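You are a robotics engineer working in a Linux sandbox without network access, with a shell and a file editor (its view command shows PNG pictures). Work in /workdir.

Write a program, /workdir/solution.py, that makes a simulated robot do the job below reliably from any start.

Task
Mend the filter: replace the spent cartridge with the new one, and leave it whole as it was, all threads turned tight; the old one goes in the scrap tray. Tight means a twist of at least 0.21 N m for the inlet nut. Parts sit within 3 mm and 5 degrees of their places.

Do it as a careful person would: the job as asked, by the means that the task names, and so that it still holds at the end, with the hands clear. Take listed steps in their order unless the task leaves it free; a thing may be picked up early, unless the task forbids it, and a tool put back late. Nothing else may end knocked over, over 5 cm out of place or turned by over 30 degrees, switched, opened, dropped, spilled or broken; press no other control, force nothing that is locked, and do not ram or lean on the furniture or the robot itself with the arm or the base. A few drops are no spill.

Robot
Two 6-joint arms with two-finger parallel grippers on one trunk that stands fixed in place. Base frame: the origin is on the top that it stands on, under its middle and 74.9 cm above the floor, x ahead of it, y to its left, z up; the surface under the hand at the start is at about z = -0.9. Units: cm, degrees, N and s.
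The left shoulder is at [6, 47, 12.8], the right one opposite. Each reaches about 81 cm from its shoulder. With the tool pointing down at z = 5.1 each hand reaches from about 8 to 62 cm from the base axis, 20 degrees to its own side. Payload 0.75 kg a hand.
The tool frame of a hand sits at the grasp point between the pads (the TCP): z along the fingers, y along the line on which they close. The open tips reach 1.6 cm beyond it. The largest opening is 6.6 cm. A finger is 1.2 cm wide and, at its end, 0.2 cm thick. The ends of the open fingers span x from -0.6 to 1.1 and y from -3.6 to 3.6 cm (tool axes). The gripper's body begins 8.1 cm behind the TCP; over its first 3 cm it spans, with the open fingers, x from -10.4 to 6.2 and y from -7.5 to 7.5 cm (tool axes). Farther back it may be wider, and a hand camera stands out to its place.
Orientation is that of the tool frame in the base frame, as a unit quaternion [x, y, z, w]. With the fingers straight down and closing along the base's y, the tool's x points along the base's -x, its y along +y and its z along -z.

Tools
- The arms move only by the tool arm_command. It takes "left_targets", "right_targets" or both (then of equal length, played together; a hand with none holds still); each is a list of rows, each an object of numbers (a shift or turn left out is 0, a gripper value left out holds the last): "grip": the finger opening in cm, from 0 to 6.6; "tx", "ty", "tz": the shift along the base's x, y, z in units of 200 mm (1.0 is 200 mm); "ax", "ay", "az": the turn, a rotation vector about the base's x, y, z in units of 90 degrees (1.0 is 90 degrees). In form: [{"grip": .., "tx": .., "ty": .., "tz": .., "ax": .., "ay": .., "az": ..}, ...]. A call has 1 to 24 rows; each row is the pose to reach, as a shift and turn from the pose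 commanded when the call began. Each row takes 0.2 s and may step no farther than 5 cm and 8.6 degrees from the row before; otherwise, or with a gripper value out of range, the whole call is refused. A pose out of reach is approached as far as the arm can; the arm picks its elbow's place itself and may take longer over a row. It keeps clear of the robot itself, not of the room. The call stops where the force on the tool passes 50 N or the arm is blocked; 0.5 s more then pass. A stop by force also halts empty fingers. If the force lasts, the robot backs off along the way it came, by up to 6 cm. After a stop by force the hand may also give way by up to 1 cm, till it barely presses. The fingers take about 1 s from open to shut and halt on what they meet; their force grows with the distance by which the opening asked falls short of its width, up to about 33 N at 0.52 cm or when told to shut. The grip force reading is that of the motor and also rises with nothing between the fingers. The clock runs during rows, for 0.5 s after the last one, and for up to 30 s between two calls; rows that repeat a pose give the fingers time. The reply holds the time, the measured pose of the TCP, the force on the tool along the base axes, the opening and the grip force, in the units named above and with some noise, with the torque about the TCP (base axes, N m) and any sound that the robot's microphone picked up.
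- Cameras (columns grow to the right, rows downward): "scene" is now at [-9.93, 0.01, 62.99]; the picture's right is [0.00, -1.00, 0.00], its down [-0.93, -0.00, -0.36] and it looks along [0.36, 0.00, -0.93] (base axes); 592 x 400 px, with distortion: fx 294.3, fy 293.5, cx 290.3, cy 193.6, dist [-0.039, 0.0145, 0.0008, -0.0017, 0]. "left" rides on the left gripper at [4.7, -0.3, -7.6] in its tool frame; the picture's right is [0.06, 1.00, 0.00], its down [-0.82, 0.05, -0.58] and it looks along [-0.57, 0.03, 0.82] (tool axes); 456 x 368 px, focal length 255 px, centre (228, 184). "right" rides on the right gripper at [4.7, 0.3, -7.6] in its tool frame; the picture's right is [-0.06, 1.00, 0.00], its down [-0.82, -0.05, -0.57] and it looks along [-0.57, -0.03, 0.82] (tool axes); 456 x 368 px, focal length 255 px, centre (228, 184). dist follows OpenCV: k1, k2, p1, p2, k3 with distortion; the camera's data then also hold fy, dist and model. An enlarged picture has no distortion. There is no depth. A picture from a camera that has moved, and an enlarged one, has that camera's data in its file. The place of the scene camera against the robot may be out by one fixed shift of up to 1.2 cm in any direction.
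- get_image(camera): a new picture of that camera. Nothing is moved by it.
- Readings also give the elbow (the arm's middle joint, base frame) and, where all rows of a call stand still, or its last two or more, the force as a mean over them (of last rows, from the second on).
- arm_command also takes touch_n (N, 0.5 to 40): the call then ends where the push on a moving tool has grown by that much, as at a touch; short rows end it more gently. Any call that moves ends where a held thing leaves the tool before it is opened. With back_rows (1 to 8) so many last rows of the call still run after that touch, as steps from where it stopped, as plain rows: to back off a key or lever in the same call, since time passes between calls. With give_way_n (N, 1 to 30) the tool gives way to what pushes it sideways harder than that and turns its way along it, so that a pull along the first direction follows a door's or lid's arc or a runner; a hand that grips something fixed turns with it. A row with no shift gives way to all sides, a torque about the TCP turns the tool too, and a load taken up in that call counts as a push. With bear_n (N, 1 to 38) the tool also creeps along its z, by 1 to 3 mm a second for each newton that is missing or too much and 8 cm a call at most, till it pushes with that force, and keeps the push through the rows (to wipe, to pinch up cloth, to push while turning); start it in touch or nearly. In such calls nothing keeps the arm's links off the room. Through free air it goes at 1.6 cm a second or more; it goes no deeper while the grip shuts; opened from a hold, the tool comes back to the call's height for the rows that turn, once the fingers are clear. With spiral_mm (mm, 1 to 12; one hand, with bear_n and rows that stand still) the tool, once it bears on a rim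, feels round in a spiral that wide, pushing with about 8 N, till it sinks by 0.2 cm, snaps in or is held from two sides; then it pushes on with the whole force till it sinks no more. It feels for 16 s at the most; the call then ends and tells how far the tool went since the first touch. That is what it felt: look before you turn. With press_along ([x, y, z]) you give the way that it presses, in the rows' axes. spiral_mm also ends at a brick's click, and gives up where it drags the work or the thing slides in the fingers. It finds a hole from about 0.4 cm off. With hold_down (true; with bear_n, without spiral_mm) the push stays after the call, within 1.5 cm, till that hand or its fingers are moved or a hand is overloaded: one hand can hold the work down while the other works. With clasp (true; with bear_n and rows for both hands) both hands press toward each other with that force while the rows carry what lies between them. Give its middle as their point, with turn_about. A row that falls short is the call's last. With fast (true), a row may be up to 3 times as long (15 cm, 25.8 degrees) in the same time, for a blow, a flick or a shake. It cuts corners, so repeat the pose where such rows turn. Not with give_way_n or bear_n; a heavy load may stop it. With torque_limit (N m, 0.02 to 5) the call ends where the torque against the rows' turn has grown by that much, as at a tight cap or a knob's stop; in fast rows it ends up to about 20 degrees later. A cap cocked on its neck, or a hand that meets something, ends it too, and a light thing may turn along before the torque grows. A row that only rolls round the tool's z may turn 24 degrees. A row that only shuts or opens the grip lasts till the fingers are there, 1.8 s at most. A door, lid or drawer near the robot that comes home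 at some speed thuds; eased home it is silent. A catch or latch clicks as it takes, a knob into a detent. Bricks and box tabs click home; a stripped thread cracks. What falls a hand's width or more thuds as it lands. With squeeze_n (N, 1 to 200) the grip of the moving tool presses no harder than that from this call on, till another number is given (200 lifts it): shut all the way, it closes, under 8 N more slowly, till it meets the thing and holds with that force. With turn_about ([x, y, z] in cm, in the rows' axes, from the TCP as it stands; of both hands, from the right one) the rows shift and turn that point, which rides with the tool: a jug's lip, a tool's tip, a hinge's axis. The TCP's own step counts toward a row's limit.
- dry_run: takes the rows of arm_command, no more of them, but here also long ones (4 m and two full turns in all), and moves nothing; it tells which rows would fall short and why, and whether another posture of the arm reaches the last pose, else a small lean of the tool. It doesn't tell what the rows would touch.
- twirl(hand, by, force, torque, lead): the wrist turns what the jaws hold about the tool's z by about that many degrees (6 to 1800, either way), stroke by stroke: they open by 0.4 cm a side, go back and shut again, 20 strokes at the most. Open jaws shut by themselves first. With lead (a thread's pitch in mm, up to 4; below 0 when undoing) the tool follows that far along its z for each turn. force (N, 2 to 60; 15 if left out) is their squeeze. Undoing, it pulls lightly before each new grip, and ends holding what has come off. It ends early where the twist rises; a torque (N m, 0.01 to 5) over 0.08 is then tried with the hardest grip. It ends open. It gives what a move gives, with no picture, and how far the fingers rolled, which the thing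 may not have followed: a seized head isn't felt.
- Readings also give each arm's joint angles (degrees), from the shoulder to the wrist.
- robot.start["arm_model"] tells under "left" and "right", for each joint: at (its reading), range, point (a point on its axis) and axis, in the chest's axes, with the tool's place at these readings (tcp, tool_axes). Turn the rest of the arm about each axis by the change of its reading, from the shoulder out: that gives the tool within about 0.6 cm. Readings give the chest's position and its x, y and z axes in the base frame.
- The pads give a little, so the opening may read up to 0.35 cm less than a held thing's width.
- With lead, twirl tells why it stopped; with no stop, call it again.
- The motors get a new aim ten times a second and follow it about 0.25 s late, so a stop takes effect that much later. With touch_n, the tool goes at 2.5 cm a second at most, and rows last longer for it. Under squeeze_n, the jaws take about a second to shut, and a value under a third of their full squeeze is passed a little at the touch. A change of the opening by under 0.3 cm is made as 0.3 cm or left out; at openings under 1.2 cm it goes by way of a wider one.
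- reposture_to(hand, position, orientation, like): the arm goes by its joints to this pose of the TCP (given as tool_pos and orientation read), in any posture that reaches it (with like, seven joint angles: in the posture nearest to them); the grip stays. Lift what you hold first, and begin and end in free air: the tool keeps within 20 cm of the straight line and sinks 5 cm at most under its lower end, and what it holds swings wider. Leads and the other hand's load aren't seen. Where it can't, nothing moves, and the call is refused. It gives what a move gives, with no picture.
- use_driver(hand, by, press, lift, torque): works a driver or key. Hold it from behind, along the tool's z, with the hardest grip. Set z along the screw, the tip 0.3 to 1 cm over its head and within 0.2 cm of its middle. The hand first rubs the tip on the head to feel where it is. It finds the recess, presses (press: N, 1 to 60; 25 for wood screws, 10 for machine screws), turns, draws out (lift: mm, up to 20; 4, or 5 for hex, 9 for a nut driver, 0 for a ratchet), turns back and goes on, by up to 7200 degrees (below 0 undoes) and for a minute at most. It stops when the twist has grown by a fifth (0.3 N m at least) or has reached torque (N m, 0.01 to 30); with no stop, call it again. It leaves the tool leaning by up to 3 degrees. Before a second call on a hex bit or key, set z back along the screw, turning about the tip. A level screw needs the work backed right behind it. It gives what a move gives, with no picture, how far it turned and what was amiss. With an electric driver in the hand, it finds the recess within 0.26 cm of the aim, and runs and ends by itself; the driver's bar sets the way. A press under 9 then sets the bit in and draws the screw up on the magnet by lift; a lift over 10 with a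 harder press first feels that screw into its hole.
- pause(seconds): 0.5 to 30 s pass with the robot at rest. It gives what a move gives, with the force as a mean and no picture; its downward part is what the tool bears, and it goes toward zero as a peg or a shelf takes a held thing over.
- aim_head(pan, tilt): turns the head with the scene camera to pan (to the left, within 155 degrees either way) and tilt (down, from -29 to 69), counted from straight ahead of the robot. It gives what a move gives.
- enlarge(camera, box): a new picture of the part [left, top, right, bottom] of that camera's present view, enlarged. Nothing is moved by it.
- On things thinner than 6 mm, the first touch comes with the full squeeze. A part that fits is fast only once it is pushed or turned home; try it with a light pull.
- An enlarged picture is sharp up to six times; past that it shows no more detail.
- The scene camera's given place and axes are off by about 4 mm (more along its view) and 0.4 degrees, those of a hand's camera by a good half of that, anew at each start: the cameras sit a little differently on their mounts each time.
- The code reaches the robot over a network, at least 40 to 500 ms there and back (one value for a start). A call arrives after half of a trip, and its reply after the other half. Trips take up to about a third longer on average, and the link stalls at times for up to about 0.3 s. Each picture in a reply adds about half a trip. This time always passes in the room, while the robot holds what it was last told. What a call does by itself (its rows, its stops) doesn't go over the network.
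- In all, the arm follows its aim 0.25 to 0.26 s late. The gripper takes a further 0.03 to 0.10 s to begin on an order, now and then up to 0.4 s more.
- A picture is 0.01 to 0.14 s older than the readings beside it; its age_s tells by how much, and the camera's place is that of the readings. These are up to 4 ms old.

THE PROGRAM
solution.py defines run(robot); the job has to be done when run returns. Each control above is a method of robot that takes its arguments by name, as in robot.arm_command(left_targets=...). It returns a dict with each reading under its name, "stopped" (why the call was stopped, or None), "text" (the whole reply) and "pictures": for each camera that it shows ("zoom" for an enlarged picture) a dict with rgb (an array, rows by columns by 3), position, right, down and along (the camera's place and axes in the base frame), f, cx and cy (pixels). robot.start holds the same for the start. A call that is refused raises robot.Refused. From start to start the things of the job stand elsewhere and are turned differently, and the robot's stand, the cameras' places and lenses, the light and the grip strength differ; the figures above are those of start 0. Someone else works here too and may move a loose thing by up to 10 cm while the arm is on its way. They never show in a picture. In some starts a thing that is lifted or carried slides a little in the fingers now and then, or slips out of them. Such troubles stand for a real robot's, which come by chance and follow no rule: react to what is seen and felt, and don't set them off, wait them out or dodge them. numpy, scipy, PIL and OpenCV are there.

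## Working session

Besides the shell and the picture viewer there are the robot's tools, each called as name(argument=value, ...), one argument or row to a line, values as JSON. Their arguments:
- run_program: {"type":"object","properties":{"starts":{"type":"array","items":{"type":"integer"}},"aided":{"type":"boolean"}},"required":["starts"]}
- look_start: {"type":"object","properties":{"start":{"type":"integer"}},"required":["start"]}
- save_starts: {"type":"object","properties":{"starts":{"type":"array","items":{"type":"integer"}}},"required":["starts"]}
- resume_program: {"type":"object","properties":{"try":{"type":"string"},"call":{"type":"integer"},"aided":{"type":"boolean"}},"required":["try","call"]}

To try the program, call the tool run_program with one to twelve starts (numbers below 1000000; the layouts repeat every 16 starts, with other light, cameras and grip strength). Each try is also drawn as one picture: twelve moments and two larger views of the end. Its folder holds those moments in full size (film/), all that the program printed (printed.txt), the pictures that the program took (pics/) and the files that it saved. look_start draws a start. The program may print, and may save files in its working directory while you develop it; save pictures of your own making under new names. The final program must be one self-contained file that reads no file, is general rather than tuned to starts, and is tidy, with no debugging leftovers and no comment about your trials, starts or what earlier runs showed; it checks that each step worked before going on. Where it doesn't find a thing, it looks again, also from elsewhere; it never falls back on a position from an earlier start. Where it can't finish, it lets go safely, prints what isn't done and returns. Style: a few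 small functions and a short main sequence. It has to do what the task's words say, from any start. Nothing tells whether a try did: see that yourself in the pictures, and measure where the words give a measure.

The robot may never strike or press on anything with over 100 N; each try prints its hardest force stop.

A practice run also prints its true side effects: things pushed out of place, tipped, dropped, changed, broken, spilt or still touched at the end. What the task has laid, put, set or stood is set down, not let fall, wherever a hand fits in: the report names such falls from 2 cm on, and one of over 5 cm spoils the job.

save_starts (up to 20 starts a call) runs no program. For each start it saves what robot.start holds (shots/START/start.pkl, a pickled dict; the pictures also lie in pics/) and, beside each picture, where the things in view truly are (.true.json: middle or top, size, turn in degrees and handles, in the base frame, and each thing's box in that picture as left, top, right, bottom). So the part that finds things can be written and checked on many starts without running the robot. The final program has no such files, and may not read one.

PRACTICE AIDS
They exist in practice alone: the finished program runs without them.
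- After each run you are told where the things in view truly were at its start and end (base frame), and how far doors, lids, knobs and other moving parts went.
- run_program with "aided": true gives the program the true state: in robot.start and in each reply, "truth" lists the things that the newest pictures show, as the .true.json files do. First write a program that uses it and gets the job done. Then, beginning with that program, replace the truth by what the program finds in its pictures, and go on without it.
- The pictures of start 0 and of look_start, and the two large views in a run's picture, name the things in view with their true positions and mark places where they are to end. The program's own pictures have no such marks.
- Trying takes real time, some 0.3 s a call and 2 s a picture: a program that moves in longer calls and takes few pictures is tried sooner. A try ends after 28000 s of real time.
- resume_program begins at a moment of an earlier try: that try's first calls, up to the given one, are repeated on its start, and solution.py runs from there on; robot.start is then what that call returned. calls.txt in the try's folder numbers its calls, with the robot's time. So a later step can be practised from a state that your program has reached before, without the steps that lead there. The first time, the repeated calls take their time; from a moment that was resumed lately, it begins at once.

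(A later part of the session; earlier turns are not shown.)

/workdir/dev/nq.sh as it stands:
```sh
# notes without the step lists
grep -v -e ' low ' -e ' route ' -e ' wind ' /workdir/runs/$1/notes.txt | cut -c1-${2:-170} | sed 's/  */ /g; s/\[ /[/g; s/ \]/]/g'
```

run_program(
  starts=[32,34,36],
  aided=true,
)

```text
start 32: the program ran to its end; ended at 985 s after 596 calls; force stops 0; side effects: none; picture: runs/027_start32/film.png
truly, at the start (base frame, cm): new cartridge middle [9.6, -3.0, 0.9], turned 155.0 degrees; filter housing middle [9.9, 11.0, 7.5], turned -100.0 degrees; inlet nut middle [9.9, 11.0, 13.3], turned -94.0 degrees; scrap top [1.1, -23.0, -0.5], turned -100.0 degrees
truly, at the end (base frame, cm): filter housing middle [10.0, 11.0, 7.5], turned -101.0 degrees; inlet nut middle [9.9, 11.0, 13.2], turned 53.0 degrees; spent cartridge middle [0.9, -23.3, 1.3], turned -113.0 degrees; scrap top [1.1, -23.0, -0.5], turned -100.0 degrees
done

start 34: the program ran to its end; ended at 1237 s after 854 calls; force stops 0; side effects: none; picture: runs/027_start34/film.png
truly, at the start (base frame, cm): new cartridge middle [9.3, -7.4, 1.3], turned -179.0 degrees; filter housing middle [12.4, 10.3, 8.2], turned -90.0 degrees; inlet nut middle [12.4, 10.3, 14.2], turned -90.0 degrees; scrap top [9.2, -24.6, -0.2], turned -90.0 degrees; leaflet middle [33.6, 14.0, 13.4], turned -75.0 degrees; scrap tray middle [9.2, -24.6, 1.2], turned -90.0 degrees
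truly, at the end (base frame, cm): filter housing middle [12.4, 10.3, 8.2], turned -90.0 degrees; inlet nut middle [6.5, 17.5, 1.0], turned -72.0 degrees; spent cartridge middle [8.6, -24.6, 1.7], turned -118.0 degrees; scrap top [9.2, -24.6, -0.2], turned -90.0 degrees; leaflet middle [33.6, 14.0, 13.4], turned -75.0 degrees; scrap tray middle [9.2, -24.6, 1.2], turned -90.0 degrees
<run_path>.Trouble: no hand can get at the inlet nut

start 36: the program ran to its end; ended at 915 s after 563 calls; force stops 0; side effects: none; picture: runs/027_start36/film.png
truly, at the start (base frame, cm): new cartridge middle [8.3, -9.4, 1.8], turned 59.0 degrees; filter housing middle [10.7, 9.0, 8.7], turned -96.0 degrees; inlet nut middle [10.7, 9.0, 14.9], turned -139.0 degrees; scrap top [4.3, -25.5, 0.4], turned -96.0 degrees; leaflet middle [35.3, -0.8, 13.3], turned -84.0 degrees; scrap tray middle [4.3, -25.5, 1.8], turned -96.0 degrees
truly, at the end (base frame, cm): filter housing middle [10.7, 9.1, 8.7], turned -86.0 degrees; inlet nut middle [10.7, 9.0, 14.6], turned -129.0 degrees; spent cartridge middle [4.5, -25.1, 2.2], turned -89.0 degrees; scrap top [4.3, -25.4, 0.4], turned -96.0 degrees; scrap tray middle [4.3, -25.4, 1.8], turned -96.0 degrees
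done
```

```bash
cd /workdir; ls; ls dev; sh dev/nq.sh 027_start34 | tail -120
```

```text
dev
pics
runs
shots
solution.py
start0
a_base.py
b_arm.py
build.sh
c_pic.py
cal.pkl
d_rim.py
devlog.py
e1.py
e2.py
e3.py
e4.py
e5.py
e_scene.py
f_room.py
fit1.py
fits.py
g_job.py
kin.py
lib0.py
mast.py
mont.py
nq.sh
nv.sh
obs.pkl
off.py
old_b_arm.txt
old_g_job.txt
proj.py
sfm.py
sfm_007_start0.pkl
sfm_007_start11.pkl
sfm_007_start16.pkl
sfm_007_start2.pkl
t1.py
t10.py
t11.py
t2.py
t3.py
t4.py
t5.py
t6.py
t7.py
t8.py
t9.py
[490] thread housing [0.03 0.01 -9.21 0.1 0.09 0.57] -0.28
[494] look housing [12.05 9.74 12.54] [-0.02 -0.08 -0.26] 0.90
[494] seated housing [0.03 -0.07 -0.08]
[498] spot inlet nut 1.20 [-2.25 17.64 1.89] [-0.25 -0.23 0.11] 1.12
[499] spot spent cartridge 1.20 [8.26 -25.28 2.57] [-0.45 -0.39 -0.88] 1.22
[499] plan inlet nut [6.62 0.] left [-2. 17.87 1.53 0. 0. 0.] [12.02 9.81 15.01 0. 0. 0.] True
[501] look inlet nut [-1.97 17.88 1.79] [0.03 0.01 0.] 1.19
[503] grasp inlet nut [0.01 0.16 -0.16 -0. -0.29 -0.02] 2.94 3.16
[505] in hand inlet nut [0.02 -0.03 -0.12] [-1.23 0.19 0.01] 1.18 [1.13] 2.94
[506] sweep -150.00 150.00 6.40
[509] in hand inlet nut [-0.09 -0.05 0.25] [-2.76 -0.8 0.12] 1.06 [1.29] 2.94
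[516] thread inlet nut [0.02 -0.01 -0.67 -0.21 0.17 0.] 0.08
[520] thread inlet nut [-0.01 0.02 -0.61 -0.15 0.21 0.15] 0.14
[525] thread inlet nut [-0.06 -0.18 -0.52 -0.06 -0.05 0.12] 0.23
[529] thread inlet nut [0.04 0.03 -0.53 0.13 0.1 -0.31] 0.22
[533] thread inlet nut [0.03 -0.01 -0.31 -0.26 0.3 0.21] 0.44
[537] thread inlet nut [0.32 -0.16 -0.23 -0.26 -0.17 0.08] 0.52
[542] thread inlet nut [0.05 0.14 -0.21 0.03 -0.33 0.35] 0.54
[546] thread inlet nut [-0.1 -0.2 -0.16 -0.13 -0.14 0.05] 0.58
[550] thread inlet nut [0.37 -0.02 -0.13 -0.18 -0.45 0.31] 0.61
[554] thread inlet nut [0.07 0.13 -0.07 -0.35 -0.08 0.37] 0.68
[558] thread inlet nut [0.21 -0.28 0.01 -0.08 -0.22 0.16] 0.76
[562] thread inlet nut [0.05 0.14 0.14 0.08 -0.95 0.23] 0.89
[566] thread inlet nut [-0.03 -0.07 0.23 -0.19 -0.31 0.48] 0.98
[571] thread inlet nut [0.34 -0.01 0.32 0.06 -0.29 0.26] 1.07
[573] MISSED the inlet nut does not go down to its place
[581] spot spent cartridge 1.20 [8.27 -25.29 2.54] [-0.45 -0.4 -0.91] 1.23
[584] spot inlet nut 1.20 [12.05 9.83 16.09] [0.03 0.02 0.83] 1.28
[584] plan inlet nut [6.62 0.] left [12.02 9.81 15.01 0. 0. 0.] [12.02 9.81 15.01 0. 0. 0.] True
[584] sweep -150.00 150.00 6.16
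[587] look inlet nut [11.96 9.85 16.01] [-0.05 0.04 0.75] 0.96
[589] grasp inlet nut [0.03 0.04 -0.03 -0.19 -0.03 -0.] 2.94 3.16
[590] STOPPED stopped in row 9 (left hand): the held thing left the tool; the commanded pose is now the measured one
[596] in hand inlet nut [1.1 -0.32 1.08] [-5.21 14.1 2.05] 0.21 [0.37] 0.00
[607] MISSED the inlet nut slid in the fingers
[614] spot spent cartridge 1.20 [8.27 -25.29 2.54] [-0.44 -0.4 -0.91] 1.22
[617] spot inlet nut 1.20 [12.06 9.83 16.05] [0.1 -0.01 0.05] 1.28
[617] plan inlet nut [6.62 0.] left [11.96 9.85 15.76 0. 0. 0.] [12.02 9.81 15.01 0. 0. 0.] True
[617] sweep -150.00 150.00 6.34
[620] look inlet nut [12.01 9.83 16.13] [0.04 -0.01 0.13] 1.08
[624] grasp inlet nut [0.09 -0.04 -0.03 -0.24 -0.27 0.25] 2.97 3.16
[631] in hand inlet nut [-0.03 0.04 -0.16] [-1.9 1.12 0.03] 1.14 [1.] 2.94
[632] sweep -150.00 150.00 6.56
[634] in hand inlet nut [-0.05 -0.02 0.04] [0.9 0.02 -0.02] 1.14 [1.] 2.94
[641] thread inlet nut [0.07 0.03 -0.73 -0.27 0.22 -0.3] 0.03
[646] thread inlet nut [0.01 -0.03 -0.67 0.01 -0.14 -0.16] 0.08
[652] thread inlet nut [0.03 -0.05 -0.64 0.07 -0.19 -0.31] 0.11
[658] thread inlet nut [0.06 0.04 -0.62 0.01 -0.25 -0.21] 0.13
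[663] thread inlet nut [-0.22 -0.12 -0.5 -0.05 -0.21 -0.07] 0.25
[668] thread inlet nut [0.07 -0.11 -0.5 0. -0.23 -0.47] 0.25
[672] thread inlet nut [0.02 0.05 -0.43 -0.04 -0.18 0.09] 0.32
[677] thread inlet nut [-0.13 -0.31 -0.38 -0.06 -0.38 -0.04] 0.37
[681] thread inlet nut [0.25 0.04 -0.37 -0.16 -0.04 -0.33] 0.38
[686] thread inlet nut [-0.34 0. -0.38 -0.05 -0.53 -0.01] 0.37
[691] thread inlet nut [0.02 -0.11 -0.37 -0.2 0.06 -0.28] 0.38
[695] thread inlet nut [0.13 0.19 -0.3 -0. -0.45 -0.34] 0.45
[700] thread inlet nut [-0.3 -0.28 -0.39 0.04 -0.69 0.02] 0.36
[705] thread inlet nut [0.36 -0.16 -0.36 0.01 -0.55 0.01] 0.39
[707] MISSED the inlet nut does not go down to its place
[713] spot spent cartridge 1.20 [8.26 -25.28 2.58] [-0.45 -0.39 -0.87] 1.22
[716] in hand inlet nut [0.01 0.04 0.19] [0.74 -1.08 -0.02] 1.22 [1.17] 2.94
[722] down inlet nut [0.05 0.01 0.23 0.18 0.61 0.01]
[726] look inlet nut [-1.97 17.99 1.8] [-0.03 -0.02 -0.05] 1.22
[730] spot inlet nut 1.20 [-2.25 17.76 1.86] [-0.28 -0.23 0.06] 1.12
[730] plan inlet nut [6.62 0.] left [-1.97 17.99 1.55 0. 0. 0.] [12.02 9.81 15.01 0. 0. 0.] True
[732] look inlet nut [-1.97 17.99 1.83] [-0. -0. 0.03] 1.22
[735] grasp inlet nut [0.1 0.06 -0.07 0.41 -0.01 -0.22] 2.94 3.16
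[737] in hand inlet nut [-0.01 0.11 -0.03] [-0.97 0.29 0.01] 1.22 [1.19] 2.94
[738] sweep -150.00 150.00 6.38
[741] in hand inlet nut [0. -0.05 0.06] [-0.3 -0.37 0.] 1.15 [1.12] 2.94
[748] thread inlet nut [-0. -0.02 -0.68 0.02 0.15 0.29] 0.07
[752] thread inlet nut [-0.03 -0.03 -0.54 0.34 0.38 0.15] 0.21
[758] thread inlet nut [-0.01 -0.09 -0.56 0.17 0.11 0.13] 0.19
[763] thread inlet nut [0.24 -0.04 -0.47 0.36 -0.18 0.36] 0.28
[768] thread inlet nut [0.02 -0.02 -0.43 0.11 0.09 0.37] 0.32
[773] thread inlet nut [0.36 -0.24 -0.31 0.06 -0.19 0.36] 0.44
[778] thread inlet nut [0.04 0.1 -0.33 0.22 -0.49 0.41] 0.42
[782] thread inlet nut [0.01 -0.03 -0.18 0.07 0.58 0.03] 0.57
[787] thread inlet nut [0.35 0.05 -0.1 0.3 -0.29 0.3] 0.65
[791] thread inlet nut [0.02 0.07 -0.04 0.06 -0.27 0.69] 0.71
[795] thread inlet nut [-0.01 -0.22 -0. 0.39 -0.02 -0.11] 0.75
[799] thread inlet nut [0.18 0.09 0.09 0.37 -0.34 0.38] 0.84
[803] thread inlet nut [-0.31 -0.36 0.03 0.3 -0.32 0.35] 0.78
[808] thread inlet nut [0.46 -0.11 -0.02 0.42 -0.22 0.2] 0.73
[810] MISSED the inlet nut does not go down to its place
[816] spot spent cartridge 1.20 [8.25 -25.28 2.59] [-0.46 -0.39 -0.86] 1.22
[819] in hand inlet nut [-0.55 -0.05 0.62] [-2.5 -3.88 0.23] 1.19 [0.91] 2.88
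[825] down inlet nut [0.1 -0.19 0.15 -0.23 0.66 0.2]
[829] look inlet nut [-1.91 17.8 1.8] [-0.01 -0. 0.02] 1.10
[833] spot inlet nut 1.20 [-2.15 17.63 1.73] [-0.24 -0.16 -0.07] 1.11
[833] plan inlet nut [6.62 0.] left [-1.91 17.8 1.55 0. 0. 0.] [12.02 9.81 15.01 0. 0. 0.] True
[835] look inlet nut [-1.91 17.8 1.77] [0. 0. -0.03] 1.22
[837] grasp inlet nut [-0.04 0.08 0. 0.13 -0.04 0.04] 3.03 3.16
[839] in hand inlet nut [0.03 -0.06 -0.17] [-0.8 0.41 0.01] 1.20 [1.06] 3.03
[840] sweep -150.00 150.00 6.33
[841] STOPPED stopped in row 7 (left hand): the held thing left the tool; the commanded pose is now the measured one
[841] SOUND ['heard: thud']
[841] MISSED the left arm was stopped: stopped in row 7 (left hand): the held thing left the tool; the commanded pose is now the measured one
[848] spot inlet nut 1.20 [6.48 16.92 -1.17] [1.01 1.09 -2.79] 0.33
[849] spot inlet nut 11 [11.58 15.88 1.02] [6.11 0.05 -0.6] 0.53
[849] LOCATED inlet nut [11.37 15.71 1.62]
[850] spot spent cartridge 1.20 [8.26 -25.28 2.58] [-0.45 -0.39 -0.87] 1.22
[853] spot inlet nut 1.20 [12.01 16.29 -0.95] [0.65 0.58 -2.57] 0.34
[854] spot inlet nut 11 [10.64 15.19 3.59] [-0.73 -0.53 1.97] 0.51
[854] plan inlet nut [inf inf] left [11.37 15.71 1.37 -150. 0. 0.] [-10. -18. 1.37 -150. 0. 0.] False
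[854] Traceback (most recent call last):
 File "solution.py", line 1122, in run
 try: _run(SPY)
 ~~~~^^^^^
 File "solution.py", line 1076, in run
 job.bring(part, goal)
 ~~~~~~~~~^^^^^^^^^^^^
 File "solution.py", line 1055, in bring
 arm, pick, put, final = self.plan(part, goal)
 ~~~~~~~~~^^^^^^^^^^^^
 File "solution.py", line 1015, in plan
 raise Trouble(f"no hand can get at the {part.name}")
<run_path>.Trouble: no hand can get at the inlet nut

[854] cpu 50.10
```

```bash
cd /workdir/dev; wc -l *.py; cat a_base.py b_arm.py c_pic.py d_rim.py
```

```text
   43 a_base.py
  232 b_arm.py
   86 c_pic.py
   47 d_rim.py
   50 devlog.py
   15 e1.py
   38 e2.py
   32 e3.py
   20 e4.py
   19 e5.py
   60 e_scene.py
  146 f_room.py
   34 fit1.py
   17 fits.py
  465 g_job.py
   28 kin.py
   50 lib0.py
   29 mast.py
   14 mont.py
   51 off.py
   10 proj.py
   75 sfm.py
   15 t1.py
   15 t10.py
   26 t11.py
   36 t2.py
   18 t3.py
   21 t4.py
   23 t5.py
   18 t6.py
   12 t7.py
   25 t8.py
   17 t9.py
 1787 total
"""Replaces the spent cartridge of the filter and puts the filter together again."""
import cv2
import numpy as np
from scipy import ndimage
from scipy.optimize import least_squares
from scipy.spatial.transform import Rotation

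UP = np.array([0.0, 0.0, 1.0])
OPEN = 6.6        # widest opening of the fingers
TIP = 1.6         # how far the fingertips reach beyond the TCP
RISE = np.eye(6)[2]           # 1 cm up, as a change of a pose
JOINTS = [0, 1, 3, 4, 5, 6]   # the joints that an arm really has


class Trouble(Exception):
    """A step that cannot be finished."""


class Missed(Trouble):
    """A step that went amiss and is worth another try."""


def turn(vector):
    """Rotation matrix of a rotation vector in degrees."""
    return cv2.Rodrigues(np.radians(np.asarray(vector, float)))[0]


def turn_of(matrix):
    """Rotation vector in degrees of a rotation matrix."""
    return Rotation.from_matrix(matrix).as_rotvec(degrees=True)


def norm(vector):
    return np.linalg.norm(vector, axis=-1)


def across(axis):
    """Two unit vectors square to an axis and to each other."""
    first = np.cross(axis, [0.01, 1, 0.01])
    first /= norm(first)[..., None]
    return first, np.cross(axis, first)


# ---------------------------------------------------------------- the arms

class Arm:
    """One arm, with its joint offsets and its joint friction made up for.

    A pose is [x, y, z, roll, tilt, lean]: the true place of the TCP, the hand's turn about the
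    vertical from the line shoulder-TCP, and its tilts from straight down, forward and sideways.
    """

    def __init__(self, robot, name):
        self.robot, self.name = robot, name
        model = robot.start["arm_model"][name]
        chest = np.array(robot.start["chest position"])
        self.zero = np.array(model["at"])[JOINTS]
        self.points = np.array(model["point"])[JOINTS] + chest
        self.axes = np.array(model["axis"])[JOINTS]
        self.axes /= norm(self.axes)[:, None]
        self.tool = (np.array(model["tcp"]) + chest,
                     Rotation.from_matrix(np.array(model["tool_axes"]).T).as_matrix())
        self.shoulder = self.points[1]
        self.home = np.array([27, 42 * np.sign(self.shoulder[1]), 33, 0, 0, 0])   # out of the scene camera's way
        self.errors = np.zeros(12)    # joint offsets, then shift and turn of the camera on its mount
        self.play = np.array([0.18, 0.78, 0.45, 0.2, 0.22, 0.22])   # lag of each joint by friction
        self.bias = np.array([0, -0.9, -0.2, 0, 0, 0])   # lag of each joint by weight
        self.way = np.zeros(6)        # the way that each joint last moved
        self.calibrated = False
        self.load, self.held = None, None     # the part in the fingers; its top and axis in the tool's frame
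        self.read(robot.start)
        self.sync()
        camera, (place, R) = Picture(robot.start["pictures"][name], self), self.reading
        self.camera = camera, (camera.place - place) @ R, R.T @ camera.axes

    def forward(self, joints):
        """Place and axes of the tool, and the Jacobian, at these joint angles."""
        R, shift, axes, points = np.eye(3), np.zeros(3), [], []
        for axis, point, angle in zip(self.axes, self.points, joints - self.zero):
            axes.append(R @ axis)
            points.append(R @ point + shift)
            R = R @ turn(axis * angle)
            shift = points[-1] - R @ point
        place, axes = R @ self.tool[0] + shift, np.array(axes)
        return place, R @ self.tool[1], np.vstack([np.radians(np.cross(axes, place - points)).T, axes.T])

    def inverse(self, place, R, joints):
        for _ in range(30):
            now, R_now, jacobian = self.forward(joints)
            miss = np.r_[place - now, turn_of(R @ R_now.T)]
            if np.abs(miss).max() < 1e-3:
                return joints
            step = np.linalg.lstsq(jacobian, miss, rcond=1e-4)[0]
            joints = joints + step / max(1, np.abs(step).max() / 20)
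        raise Trouble(f"the {self.name} hand cannot reach {np.round(place, 1)}")

    def correct(self, joints, place, R, offsets):
        """Where a frame on the hand truly is, from where it is read."""
        read, R_read, _ = self.forward(joints)
        true, R_true, _ = self.forward(joints + offsets)
        change = R_true @ R_read.T
        return true + change @ (place - read), change @ R

    def heading(self, place):
        return np.degrees(np.arctan2(place[..., 1] - self.shoulder[1], place[..., 0] - self.shoulder[0]))

    def axes_at(self, pose):
        angles = np.stack([self.heading(pose) + pose[..., 3], 180 - pose[..., 4], pose[..., 5]], -1)
        return Rotation.from_euler("ZYX", angles, degrees=True).as_matrix()

    def read(self, reply):
        self.reply = reply
        self.joints = np.array(reply[self.name + "_joint angles"])[JOINTS]
        self.width = reply[self.name + "_grip_width"]
        self.push, self.twist = reply[self.name + "_force"][2], reply[self.name + "_torque"][2]
        self.reading = (np.array(reply[self.name + "_tool_pos"]),
                        Rotation.from_quat(reply[self.name + "_orientation"]).as_matrix())

    def frame(self):
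        """True place and axes of the tool."""
        return self.correct(self.joints, *self.reading, self.errors[:6])

    def height(self):
        return self.frame()[0][2]

    def where(self):
        """True pose of the tool."""
        place, R = self.frame()
        a, b, c = Rotation.from_matrix(R @ turn([0, 180, 0])).as_euler("ZYX", degrees=True)
        return np.r_[place, (a - self.heading(place) + 180) % 360 - 180, -b, -c]

    def adopt(self, errors):
        self.errors = errors
        self.pose = self.where()

    def sync(self):
        """Takes the present reading as the commanded pose."""
        self.aim, self.wanted, self.pose = self.reading, self.joints, self.where()

    def send(self, joint_rows, widest=8.4, **options):
        """Commands rows of joint angles, dividing steps that are too long; tells whether they ran to their end."""
        frames = [self.aim]
        for joints in joint_rows:
            (before, R_before), (place, R, _) = frames[-1], self.forward(joints)
            shift, spin = place - before, turn_of(R @ R_before.T)
            shares = np.linspace(0, 1, int(max(norm(shift) / 4.8, norm(spin) / widest)) + 2)[1:]
            frames += [(before + share * shift, turn(share * spin) @ R_before) for share in shares]
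        for first in range(1, len(frames), 24):
            steps = [np.r_[(place - self.aim[0]) / 20, turn_of(R @ self.aim[1].T) / 90] for place, R in frames[first:first + 24]]
            rows = [dict(zip(("tx", "ty", "tz", "ax", "ay", "az"), step.tolist())) for step in steps]
            self.read(self.robot.arm_command(**{self.name + "_targets": rows}, **options))
            if self.reply["stopped"]:
                self.sync()
                return False
            self.aim = frames[first + len(rows) - 1]
        return True

    def joints_for(self, pose):
        offsets = self.errors[:6]
        return self.inverse(pose[:3], self.axes_at(pose), self.wanted + offsets) - offsets

    def learn(self):
        """Updates the lags from how far the arm came to rest from where it should, in free air."""
        lag = np.clip(self.wanted - self.inverse(*self.reading, self.joints), -1.5, 1.5)
        self.bias += 0.5 * lag
        self.play = np.clip(self.play + 0.15 * lag * self.way, 0.1, 1.6)

    def move(self, *poses, step=2.0, free=True, **options):
        """Goes along straight lines through the poses, leading each joint by its friction."""
        rows = []
        for pose in between([self.pose, *poses], step):
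            joints = self.joints_for(pose)
            self.way = np.clip(self.way + (joints - self.wanted) / 0.12, -1, 1)
            self.wanted, self.pose = joints, pose
            rows.append(joints + self.bias + self.way * self.play)
        if not self.send(rows, **options):
            raise Missed(f"the {self.name} arm was stopped: {self.reply['stopped']}")
        if free:
            self.learn()

    def settle(self, within=0.06, tries=8):
        """Comes at the pose anew, as from above, until the tool rests this close to it."""
        lower = self.joints_for(self.pose - RISE) - self.wanted
        for _ in range(tries):
            miss = self.frame()[0] - self.pose[:3]
            if norm(miss[:2]) < within and abs(miss[2]) < 2.5 * within:
                return
            self.way = np.where(lower < 0, -1.0, 1.0)
            end = self.wanted + self.bias + self.way * self.play
            back = [2 * self.play + 0.6] * 2 + [0.7, 0.35, 0]
            self.send([end - self.way * amount for amount in back])
            self.learn()

    def ease(self):
        """Stops pushing or pulling on what holds the hand back."""
        self.pose = np.r_[self.pose[:2], self.height(), self.pose[3:]]
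        self.wanted = self.joints_for(self.pose)
        self.send([self.wanted + self.bias + self.way * self.play])

    def lower(self, height, step=0.3):
        """Goes down toward this height in short steps; tells whether it came to rest on something."""
        felt = [(self.push, self.height() - self.pose[2])]
        while self.pose[2] > height:
            self.move(self.pose - step * RISE, free=False)
            felt.append((self.push, self.height() - self.pose[2]))
            push, lag = felt[-1] - np.min(felt[-4:], 0)
            note("low", *felt[-1])
            if lag > 0.4 or (lag > 0.08 and push > 6):
                self.ease()
                return True
        return False

    def pull(self):
        """Pulls up lightly; tells whether what the fingers hold came along."""
        height = self.height()
        for _ in range(4):
            self.move(self.pose + 0.2 * RISE, free=False)
            note("low", self.push, self.height() - height)
            if self.push < -13 and self.height() < height + 0.08:
                break
        return self.height() > height + 0.35

    def roll(self, to, pace=15, **options):
        """Turns the last joint alone; tells whether it got there."""
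        step = np.zeros(6)
        step[5] = to - self.pose[3]
        base = self.inverse(*self.aim, self.wanted)
        count = int(abs(step[5]) / pace) + 1
        self.wanted, self.pose = self.wanted + step, np.r_[self.pose[:3], to, self.pose[4:]]
        return self.send([base + step * (i + 1) / count for i in range(count)], 24, **options)

    def grip(self, width):
        self.read(self.robot.arm_command(**{self.name + "_targets": [{"grip": float(min(width, OPEN))}]}))

    def held_top(self):
        place, R = self.frame()
        return place + R @ self.held[0]

    def pose_for(self, top, roll):
        """The pose in which the held part stands upright with its top here."""
        offset, axis = self.held
        pose = np.r_[top, roll, np.degrees([np.arcsin(-axis[0]), np.arctan2(-axis[1], -axis[2])])]
        return np.r_[top - self.axes_at(pose) @ offset, pose[3:]]

    def snap(self, points, radius):
        """A picture of the hand camera, enlarged on balls round the points."""
        (camera, offset, axes), (place, R) = self.camera, self.frame()
        camera.place, camera.axes = place + R @ offset, R @ axes
        return camera.enlarge(self.robot, points, radius)

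    def start_out(self):
        """Takes the hand from wherever it is to its home, in the usual posture."""
        inward = (self.shoulder - self.pose[:3])[:2]
        first = np.r_[self.pose[:2] + 5 * inward / norm(inward), max(self.pose[2], min(self.pose[2] + 4, 33)), self.pose[3:]]
        self.move(first, self.home, step=3)
        pose, R = self.home, self.axes_at(self.home)
        self.read(self.robot.reposture_to(
            hand=self.name, position=pose[:3].tolist(), orientation=Rotation.from_matrix(R).as_quat().tolist(),
            like=self.reply[self.name + "_joint angles"]))
        self.sync()
        self.aim, self.way = (pose[:3], R), np.zeros(6)


def between(poses, step):
    """Poses along straight lines, at most a step or 5 degrees apart, slowing down at the end."""
    out = []
    for a, b in zip(poses, poses[1:]):
        a, b = np.asarray(a, float), np.asarray(b, float)
        angle = norm(b[3:] - a[3:]) + 3 * norm(b[:2] - a[:2]) * 0.6
        count = int(max(norm(b[:3] - a[:3]) / step, angle / 6)) + 1
        out += [a + (b - a) * i / count for i in range(1, count + 1)]
    before = out[-2] if len(out) > 1 else np.asarray(poses[0], float)
    return out[:-1] + [before + (out[-1] - before) * part for part in (0.6, 0.87, 1)]


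# ---------------------------------------------------------------- pictures

EVEN = np.array([0.75487767, 0.56984029, 0.41421356, 0.30277564, 0.14005494, 0.61803399])   # strides that fill a box evenly


class Picture:
    """A picture with its camera's true place; that of a hand camera follows the arm's calibration."""

    def __init__(self, data, arm=None, shift=0):
        self.rgb = data["rgb"].astype(np.float32)
        self.size = np.array(self.rgb.shape[1::-1])
        self.focal = np.array([data["f"], data.get("fy", data["f"])])
        self.centre = np.array([data["cx"], data["cy"]]) - 0.5
        self.dist = np.array(data.get("dist", np.zeros(5)), float)
        axes = np.column_stack([data["right"], data["down"], data["along"]])
        self.place, self.axes = self.given = np.array(data["position"]) + shift, Rotation.from_matrix(axes).as_matrix()
        self.arm, self.shift = arm, shift
        if arm:
            self.joints = arm.joints
            self.calibrate(arm.errors)

    def calibrate(self, errors):
        place, R = self.arm.correct(self.joints, *self.given, errors[:6])
        self.place, self.axes = place + R @ errors[6:9], R @ turn(errors[9:12])

    def pixels(self, points):
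        local = (points - self.place) @ self.axes
        flat = np.clip(local[..., :2] / np.maximum(local[..., 2:], 1e-3), -2, 2)
        if self.dist.any():
            x, y = flat[..., 0], flat[..., 1]
            k1, k2, p1, p2, k3 = self.dist
            r2 = x * x + y * y
            radial = 1 + r2 * (k1 + r2 * (k2 + r2 * k3))
            flat = np.stack([x * radial + 2 * p1 * x * y + p2 * (r2 + 2 * x * x),
                             y * radial + 2 * p2 * x * y + p1 * (r2 + 2 * y * y)], -1)
        return flat * self.focal + self.centre

    def points(self, pixels, height):
        """Where these pixels' rays meet the level plane at this height."""
        flat = (np.reshape(pixels, (-1, 1, 2)) - self.centre) / self.focal
        flat = cv2.undistortPoints(flat, np.eye(3), self.dist)[:, 0]
        rays = np.column_stack([flat, np.ones(len(flat))]) @ self.axes.T
        return self.place + rays * (height - self.place[2]) / np.minimum(rays[:, 2:], -1e-3)

    def level(self, point, height):
        """Where the line of sight to the point meets the level plane at this height."""
        return self.place + (point - self.place) * (height - self.place[2]) / (point[2] - self.place[2])

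    def sample(self, image, points):
        """The values of an image of this size where the points show; 0 outside."""
        pixels = self.pixels(points).astype(np.float32)
        values = cv2.remap(image, pixels.reshape(len(pixels), -1, 2), None, cv2.INTER_LINEAR)
        return values.reshape(pixels.shape[:-1] + image.shape[2:])

    def enlarge(self, robot, points, radius):
        """A new picture from the same camera, enlarged on balls round the points."""
        pixels, radii = self.pixels(points), self.focal * radius / norm(points - self.place)[:, None]
        low, high = (pixels - radii).min(0), (pixels + radii).max(0)
        half = self.size / 2 * min(1, ((high - low) / self.size).max())
        middle = np.clip((low + high) / 2, half, self.size - half)
        box = np.r_[middle - half, middle + half].round(1).tolist()
        reply = robot.enlarge(camera=self.arm.name if self.arm else "scene", box=box)
        return Picture(reply["pictures"]["zoom"], self.arm, self.shift)


def search(score, first, steps, rounds=13):
    """Best of a score over the box from -1 to 1 in each dimension, by breeding random trials."""
    random = np.random.default_rng(0)
    trials = (np.arange(first)[:, None] * EVEN[:len(steps)] + 0.5) % 1 * 2 - 1
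    for number in range(rounds):
        scores = np.concatenate([score(some, number) for some in np.array_split(trials, len(trials) // 2000 + 1)])
        shrink = 0.8 ** number
        best = np.argsort(-scores)[:int(60 * shrink) + 4]
        winner, trials = trials[best[0]], np.resize(trials[best], (300, len(steps)))
        trials[len(best):] += random.normal(size=trials[len(best):].shape) * np.minimum(steps, 0.5) * shrink
        trials = np.clip(trials, -1, 1)
    return winner, scores[best[0]]


def peaks(image, count):
    """Pixels of the highest local maxima."""
    rows, columns = np.nonzero((image == ndimage.maximum_filter(image, 21)) & (image > 0))
    order = np.argsort(-image[rows, columns])[:count]
    return np.column_stack([columns, rows])[order]


def edge_field(picture):
    """Edge strength, evened out over the picture, times the cosine and sine of twice its direction."""
    smooth = cv2.GaussianBlur(np.sqrt(picture.rgb + 4), (0, 0), 0.8)
    slope = (cv2.Scharr(smooth, -1, 1, 0) + 1j * cv2.Scharr(smooth, -1, 0, 1)) / 32
    power = (np.abs(slope) ** 2).sum(-1)
    field = (slope ** 2).sum(-1) / np.sqrt((power + 0.01) * (cv2.GaussianBlur(power, (0, 0), 4) + 0.02))
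    return np.dstack([field.real, field.imag]).astype(np.float32)


def rim_scores(picture, field, rims, tops, axes, count):
    """How well the edges follow these circles, for each top centre and axis; low circles count where they show."""
    angles = np.linspace(0, 2 * np.pi, count, endpoint=False)[:, None]
    u, v = across(axes)
    outward = u[:, None] * np.cos(angles) + v[:, None] * np.sin(angles)
    points = (tops[:, None, None] + rims[:, 0, None, None] * outward[:, None]
              + rims[:, 1, None, None] * axes[:, None, None])
    pixels = picture.pixels(points).astype(np.float32)
    along = (np.roll(pixels, 1, 2) - np.roll(pixels, -1, 2)) @ [1, 1j]
    seen = cv2.remap(field, pixels.reshape(len(tops), -1, 2), None, cv2.INTER_LINEAR).reshape(pixels.shape) @ [1, -1j]
    fit = -np.real(seen * along ** 2) / (np.abs(along) ** 2 + 1e-9)
    facing = ((picture.place - points.mean(0)) * outward[0]).sum(-1) > 0
    return fit[:, facing | (rims[:, 1:] > -1)].mean(-1)


def fit_rims(picture, rims, top, reach, depth, tilt=0, axis=UP, ignore=()):
    """Top centre, axis and score of a round part, sought within a reach sideways, a depth and a tilt."""
    distance = norm(top - picture.place)
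    shifts = np.vstack([np.array(across(axis)) * reach, (top - picture.place) / distance * depth])
    tilts = np.array(across(axis)) * np.radians(tilt)
    field, per_cm = edge_field(picture), picture.focal[0] / distance
    for point in ignore:
        cv2.circle(field, picture.pixels(point).astype(int).tolist(), int(2.4 * per_cm), (0, 0), -1)
    fields = [cv2.GaussianBlur(field, (0, 0), blur * per_cm) for blur in (0.05, 0.02)] + [field]

    def frames(trials):
        axes = axis + trials[:, 3:] @ tilts
        return top + trials[:, :3] @ shifts, axes / norm(axes)[:, None]

    def score(trials, number):
        return rim_scores(picture, fields[min(number // 3, 2)], rims, *frames(trials), 32 if number < 6 else 72)

    steps = np.array([0.05, 0.05, 0.025 * distance, 3, 3]) / np.maximum([reach, reach, depth, tilt, tilt], 1e-3)
    best, quality = search(score, int(np.clip(900 * reach ** 2, 1500, 40000)), steps)
    tops, axes = frames(best[None])
    return tops[0], axes[0], quality
```

```bash
cd /workdir/dev; cat e_scene.py f_room.py devlog.py
```

```text
# ---------------------------------------------------------------- the scene camera

def yellowness(rgb):
    """How much more yellow each pixel is than its surroundings."""
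    red, green, blue = cv2.GaussianBlur(rgb, (0, 0), 0.7).transpose(2, 0, 1)
    yellow = cv2.morphologyEx((np.minimum(red, green) - blue) / (red + 30), cv2.MORPH_TOPHAT, np.ones((11, 11)))
    return yellow * np.clip((green - blue) / (green + 10) - 0.3, 0, 0.35)


def blueness(rgb):
    red, green, blue = cv2.GaussianBlur(rgb, (0, 0), 1.5).transpose(2, 0, 1)
    return np.clip((blue - np.maximum(red, 0.8 * green)) / (blue + 30) - 0.2, 0, 0.2)


def find_leaflet(scene, table):
    """Middle of the leaflet's bottom edge, the way into it and half its width."""
    light = np.log(scene.rgb[..., 2] + 20)
    paper = cv2.morphologyEx(light, cv2.MORPH_CLOSE, np.ones((7, 7)))
    ink = np.minimum(cv2.blur(1.0 * ((paper - light > 0.15) & (paper > np.percentile(paper, 65))), (15, 15)), 0.1)
    middle = scene.points(peaks(cv2.GaussianBlur(ink, (0, 0), 40, borderType=cv2.BORDER_CONSTANT), 1), table + 12)[0]

    def edges(trials):
        yaw = np.arctan2(middle[1], middle[0]) + 0.9 * trials[:, 0]
        into = np.column_stack([np.cos(yaw), np.sin(yaw), 0 * yaw])
        foot = middle - 12 * UP + into * (10 * trials[:, 1:2] - 5) + np.cross(UP, into) * 12 * trials[:, 2:3]
        return foot, into, 21 + 3 * trials[:, 3]

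    def score(trials, _):
        foot, into, half = edges(trials)
        line = foot[:, None] + np.cross(UP, into)[:, None] * (half[:, None] * np.linspace(-1, 1, 60))[..., None]
        steps = [scene.sample(paper, line + d * into[:, None]) - scene.sample(paper, line - d * into[:, None])
                 for d in (0.5, 1.5, 3)]
        return half * (np.clip(steps, -0.05, 0.25).mean((0, 2)) - 0.08)

    return [value[0] for value in edges(search(score, 4000, [0.05, 0.1, 0.15, 0.3])[0][None])]


def find_tray(picture, table):
    """Middle of the tray's floor, its axes and half its width; None if it does not show whole."""
    red, green, blue = cv2.GaussianBlur(picture.rgb, (0, 0), 0.7).transpose(2, 0, 1)
    labels, count = ndimage.label((red > 2.1 * green + 8) & (red > 1.8 * blue))
    if not count:
        return None
    pixels = np.argwhere(labels == 1 + np.argmax(np.bincount(labels.ravel())[1:]))[:, ::-1]
    middle, size, angle = cv2.minAreaRect(picture.points(pixels, table + 3)[:, :2].astype(np.float32))
    return (np.r_[middle, table + 0.4], turn(UP * angle), max(size) / 2) if min(size) > 10.5 else None


def bare_table(scene, table):
    """Places on the table, 2 cm apart, and how far it is bare round each of them."""
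    line = np.arange(-40, 40, 0.5)
    cells = np.stack(np.meshgrid(line, line, [table], indexing="ij"), -1)[:, :, 0]
    light = np.log(scene.sample(cv2.GaussianBlur(scene.rgb, (0, 0), 2), cells) + 15)
    slope = norm(np.concatenate(np.gradient(light - 0.7 * light.mean(-1, keepdims=True), axis=(0, 1)), -1))
    middle = (np.abs(cells[..., 0] - 10) < 9) & (np.abs(cells[..., 1]) < 30)
    labels, _ = ndimage.label(ndimage.binary_opening(slope < 0.014 + np.percentile(slope[middle], 20), iterations=2))
    space = ndimage.distance_transform_edt(np.isin(labels, labels[middle & (labels > 0)]))[::4, ::4] * 0.5
    return cells[::4, ::4][space > 2.4], space[space > 2.4]


# ---------------------------------------------------------------- the room

HAND = np.array([[0, 6.2, -9.2, 1.9], [0, -6.2, -9.2, 1.9], [0, 3.3, -9.2, 2.2], [0, -3.3, -9.2, 2.2],
                 [0, 0, -10.5, 2.6], [5.1, 0, -8.3, 1.4], [-8.6, 0, -11.8, 3], [-5, 0, -13, 2.2],
                 [0, 0, -13, 3.4], [0, 0, -17, 3.6], [0, 0, -20.5, 3.8]])     # balls: x, y, z, radius
FINGER = np.array([[0, 0.2, 1, 0.7], [0, 0.6, -1.5, 1.3], [1, 1, -5.3, 1.8], [-1, 1, -5.3, 1.8]])
WRIST, BONE = 20.0, 30.3      # lengths from the TCP to the wrist, and of the upper arm and forearm


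class Part:
    """A round part: the circles [radius, height] that show on it, its size, and where its top is."""

    def __init__(self, name, rims, radius, height, level, depth, tilts=(0,), colour=None):
        self.name, self.colour = name, colour
        self.model = np.array(rims, float), radius, height, level     # level: of its top in the filter
        self.depth, self.tilts = depth, tilts     # how far under its top the TCP goes, and at which tilts
        self.top = self.seat = None               # where its top is, and where it belongs
        self.resize(1.03)

    def resize(self, scale):
        self.scale = scale
        self.rims, self.radius, self.height, self.level = (value * scale for value in self.model)

    def ends(self, top, axis=UP):
        """The middles of its highest and its lowest circle."""
        return np.array([top, top + self.rims[:, 1].min() * axis])


class Room:
    """What stands on the table, and how well a hand keeps clear of it."""

    def __init__(self, parts):
        self.parts = parts
        self.table, self.rod, self.leaflet, self.tray, self.bare = -0.5, None, None, None, None

    def on_rod(self, top):
        return top is not None and norm(top[:2] - self.rod[:2]) < 1.5 and top[2] > self.table + 6

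    def in_tray(self, top):
        return self.tray is not None and np.abs((top - self.tray[0]) @ self.tray[1][:, :2]).max() < self.tray[2] - 1.5

    def around(self, top):
        """The things that a hand has to come close to in order to hold a part here."""
        if self.on_rod(top):
            return ["filter"] + [part for part in self.parts if self.on_rod(part.top)]
        return ["tray"] if self.in_tray(top) else []

    def rise(self, part, top):
        """How far a part has to be lifted from here to be free."""
        return self.rod[2] - top[2] + part.height + 2.5 if self.on_rod(top) else 5

    def distance(self, points, skip=()):
        """How far the points are from everything but the table and the things to skip."""
        posts = [(0, 0, 5.4, 5.5), (0, 0, 4.0, 8.6), (6, 47, 9, 15), (6, -47, 9, 15)]
        posts += [(*part.top[:2], part.radius, part.top[2]) for part in self.parts
                  if part.top is not None and part not in skip]
        if "filter" not in skip:
            posts += [(*self.rod[:2], radius, top) for radius, top in
                      ((6.7, self.table + 2.4), (2.7, self.table + 5), (0.6, self.rod[2]))]
        x, y, z = np.moveaxis(points, -1, 0)
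        gaps = [np.hypot((x - 0.5) * 0.949 + (z - 9) * 0.315, y) - 1.8]      # the mast
        for px, py, radius, top in posts:
            out, over = np.hypot(x - px, y - py) - radius, z - top
            gaps.append(np.where((out > 0) & (over > 0), np.hypot(out, over), np.maximum(out, over)))
        foot, into, half = self.leaflet
        deep, high = (points - foot) @ into, z - self.table
        gaps.append(np.max([0.32 * high - 0.947 * deep, deep - 21, high - 28.5,
                            np.abs((points - foot) @ np.cross(UP, into)) - half], 0) - 0.5)
        if self.tray is not None and "tray" not in skip:
            middle, axes, half = self.tray
            gaps.append(np.maximum(np.abs((points - middle) @ axes[:, :2]).max(-1) - half, high - 3.8))
        return np.min(gaps, 0)

    def clearance(self, arm, poses, skip=(), width=OPEN):
        """How far the arm keeps from the things and from the ends of its reach, at each pose."""
        finger = FINGER + [0, width / 2, 0, 0]
        balls = np.vstack([HAND, finger, finger * [1, -1, 1, 1]])
        R = arm.axes_at(poses)
        points = poses[:, None, :3] + balls[:, :3] @ R.transpose(0, 2, 1)
        wrist = poses[:, :3] - WRIST * R[:, :, 2]
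        span = wrist - arm.shoulder
        length = norm(span)[:, None]
        lift = UP - span * span[:, 2:] / length ** 2
        elbow = span / 2 + lift / norm(lift)[:, None] * np.sqrt(np.maximum(BONE ** 2 - length ** 2 / 4, 0))
        bend = np.degrees(np.arccos(np.clip(((span - elbow) * R[:, :, 2]).sum(-1) / BONE, -1, 1)))
        forearm = np.stack([wrist + (elbow - span) * share for share in (0.2, 0.4, 0.6)], 1)
        gaps = self.distance(np.hstack([points, forearm]), skip) - np.r_[balls[:, 3], [3.3] * 3]
        outward = (elbow * span / norm(span[:, :2])[:, None])[:, :2].sum(-1)
        return np.min([gaps.min(-1), (points[..., 2] - balls[:, 3]).min(-1) - self.table + 3,
                       2 * (59.5 - length[:, 0]), outward + 15, (bend - 12) / 4, (122 - bend) / 2], 0)

    def route(self, arm, goal):
        """Poses that lead the hand, with the part that it holds, clear of everything to the goal."""
        start, load = arm.pose, arm.load
        hang = load.height + arm.held[0][2] if load else TIP

        def corners(trials):
            poses = np.tile([start, start, goal, goal], (len(trials), 1, 1))
            poses[:, 1:3, :3] += trials.reshape(-1, 2, 3) * [14, 14, 12] + [0, 0, 8]
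            return poses

        def gaps(paths):
            shares = np.linspace(0, 1, 8)[:, None]
            poses = (paths[:, :-1, None] * (1 - shares) + paths[:, 1:, None] * shares).reshape(-1, 6)
            gap = np.minimum(self.clearance(arm, poses, (), arm.width), poses[:, 2] - hang - self.table)
            if load:
                body = poses[:, None, :3] + np.linspace(0.7 * load.radius - hang, 0, 3)[:, None] * UP
                gap = np.minimum(gap, self.distance(body).min(-1) - 1.1 * load.radius)
            return gap.reshape(len(paths), -1)

        def score(trials, _):
            paths = corners(trials)
            return -norm(np.diff(paths[..., :3], axis=1)).sum(-1) - 3 * (np.maximum(3 - gaps(paths), 0) ** 2).sum(-1)

        straight = gaps(np.linspace(start, goal, 4)[None])[0]
        ends = min(straight[0], straight[-1])
        if straight.min() > (2.5 if norm(goal[:3] - start[:3]) > 8 else min(2.5, ends - 0.3)):
            return [goal]
        path = corners(search(score, 400, [0.3] * 6, 7)[0][None])
        note("route", path[0, 1, :3] - start[:3], path[0, 2, :3] - goal[:3], ends, straight.min(), gaps(path).min())
        if gaps(path).min() < min(ends - 0.5, 0.2):
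            raise Missed(f"the {arm.name} hand has no free way to {np.round(goal[:3], 1)}")
        return list(path[0, 1:])

    def holds(self, arm, part, tops, spacing=15):
        """For each tilt and each place of the part's top, the best pose to hold and lift it there, and its cost."""
        rolls = np.arange(-150, 151, spacing)
        poses = np.zeros((len(part.tilts), len(tops), len(rolls), 6))
        poses[..., :3], poses[..., 3] = (np.array(tops) - part.depth * UP)[:, None], rolls
        poses[..., 4] = np.reshape(part.tilts, (-1, 1, 1))
        rise, skip = (self.rise(part, tops[0]), self.around(tops[0])) if len(tops) == 1 else (5, [])
        gap = np.min([self.clearance(arm, poses.reshape(-1, 6) + height * RISE, [part, *skip], 2 * part.radius + 1.5)
                      for height in np.linspace(0, rise, int(rise / 4) + 1)], 0).reshape(poses.shape[:3])
        cost = np.maximum(3.5 - gap, 0) ** 2 + 30 * np.maximum(0.8 - gap, 0) + (rolls / 70) ** 2 + (poses[..., 4] / 15) ** 2
        cost[gap < -0.3] = np.inf
        return np.take_along_axis(poses, cost.argmin(2)[..., None, None], 2)[:, :, 0], cost.min(2)

    def spots(self, part):
        """Where the part's top could be with the part set aside, and how crowded or far each of these places is."""
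        places, space = self.bare
        gap, away = self.distance(places + UP, [part]) - part.radius, norm((places - self.rod)[:, :2])
        cost = np.maximum(7 - gap, 0) ** 2 / 4 + np.maximum(8 - space, 0) ** 2 / 6 + away / 10 + np.maximum(16 - away, 0) / 2
        good = (gap > 1.5) & (away < 36)
        return np.c_[places[good, :2], np.full(good.sum(), self.table + part.height)], cost[good]




import pickle, time, traceback
np.set_printoptions(precision=2, suppress=True, linewidth=200)
NOTES=[]; SPY=None
def note(*a):
    line=f"[{len(SPY.log) if SPY else 0}] "+' '.join(f"{x:.2f}" if isinstance(x,(float,np.floating)) else str(x) for x in a)
    NOTES.append(line)
class Spy:
    def __init__(s,robot):
        s._r=robot; s.start=robot.start; s.Refused=robot.Refused; s.log=[]; s.truth={}
        for t in robot.start.get('truth',[]): s.truth[t['name']]=t
    def __getattr__(s,name):
        f=getattr(s._r,name)
        def g(**kw):
            r=f(**kw)
            for t in r.get('truth',[]): s.truth[t['name']]=t
            s.log.append((name,kw,{k:(v if k!='pictures' else {c:{a:b for a,b in p.items() if a!='rgb'} for c,p in v.items()}) for k,v in r.items()}))
            if r.get('stopped'): note('STOPPED',r['stopped'])
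            if 'heard' in r.get('text',''): note('SOUND',[l for l in r['text'].split('\n') if 'heard' in l])
            return r
        return g
FITS=[]
_fit=fit_rims
def fit_rims(picture,rims,top,reach,depth,tilt=0,axis=UP,ignore=()):
    out=_fit(picture,rims,top,reach,depth,tilt,axis,ignore)
    FITS.append(dict(call=getattr(picture,'call',None),place=picture.place,axes=picture.axes,rims=rims,top=top,axis=axis,args=(reach,depth,tilt),out=out,given=picture.given[0]-picture.shift,f=picture.focal[0],c=picture.centre))
    return out
_pinit=Picture.__init__
def _init(self,data,arm=None,shift=0):
    _pinit(self,data,arm,shift); self.call=len(SPY.log) if SPY else 0
Picture.__init__=_init
JOB=[]
_jinit=Job.__init__
def _ji(self,robot):
    _jinit(self,robot); JOB.append(self)
Job.__init__=_ji
_run=run
def run(robot):
    global SPY
    NOTES.clear(); FITS.clear(); JOB.clear()
    SPY=Spy(robot); t=time.process_time()
    try: _run(SPY)
    except Exception:
        note(traceback.format_exc()); print(traceback.format_exc().strip().split('\n')[-1][-200:])
    finally:
        note('cpu',time.process_time()-t)
        open('notes.txt','w').write('\n'.join(NOTES)+'\n')
        pickle.dump(({k:v for k,v in SPY.start.items() if k!='pictures'},SPY.log),open('log.pkl','wb'))
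        pickle.dump(FITS,open('fits.pkl','wb'))
```

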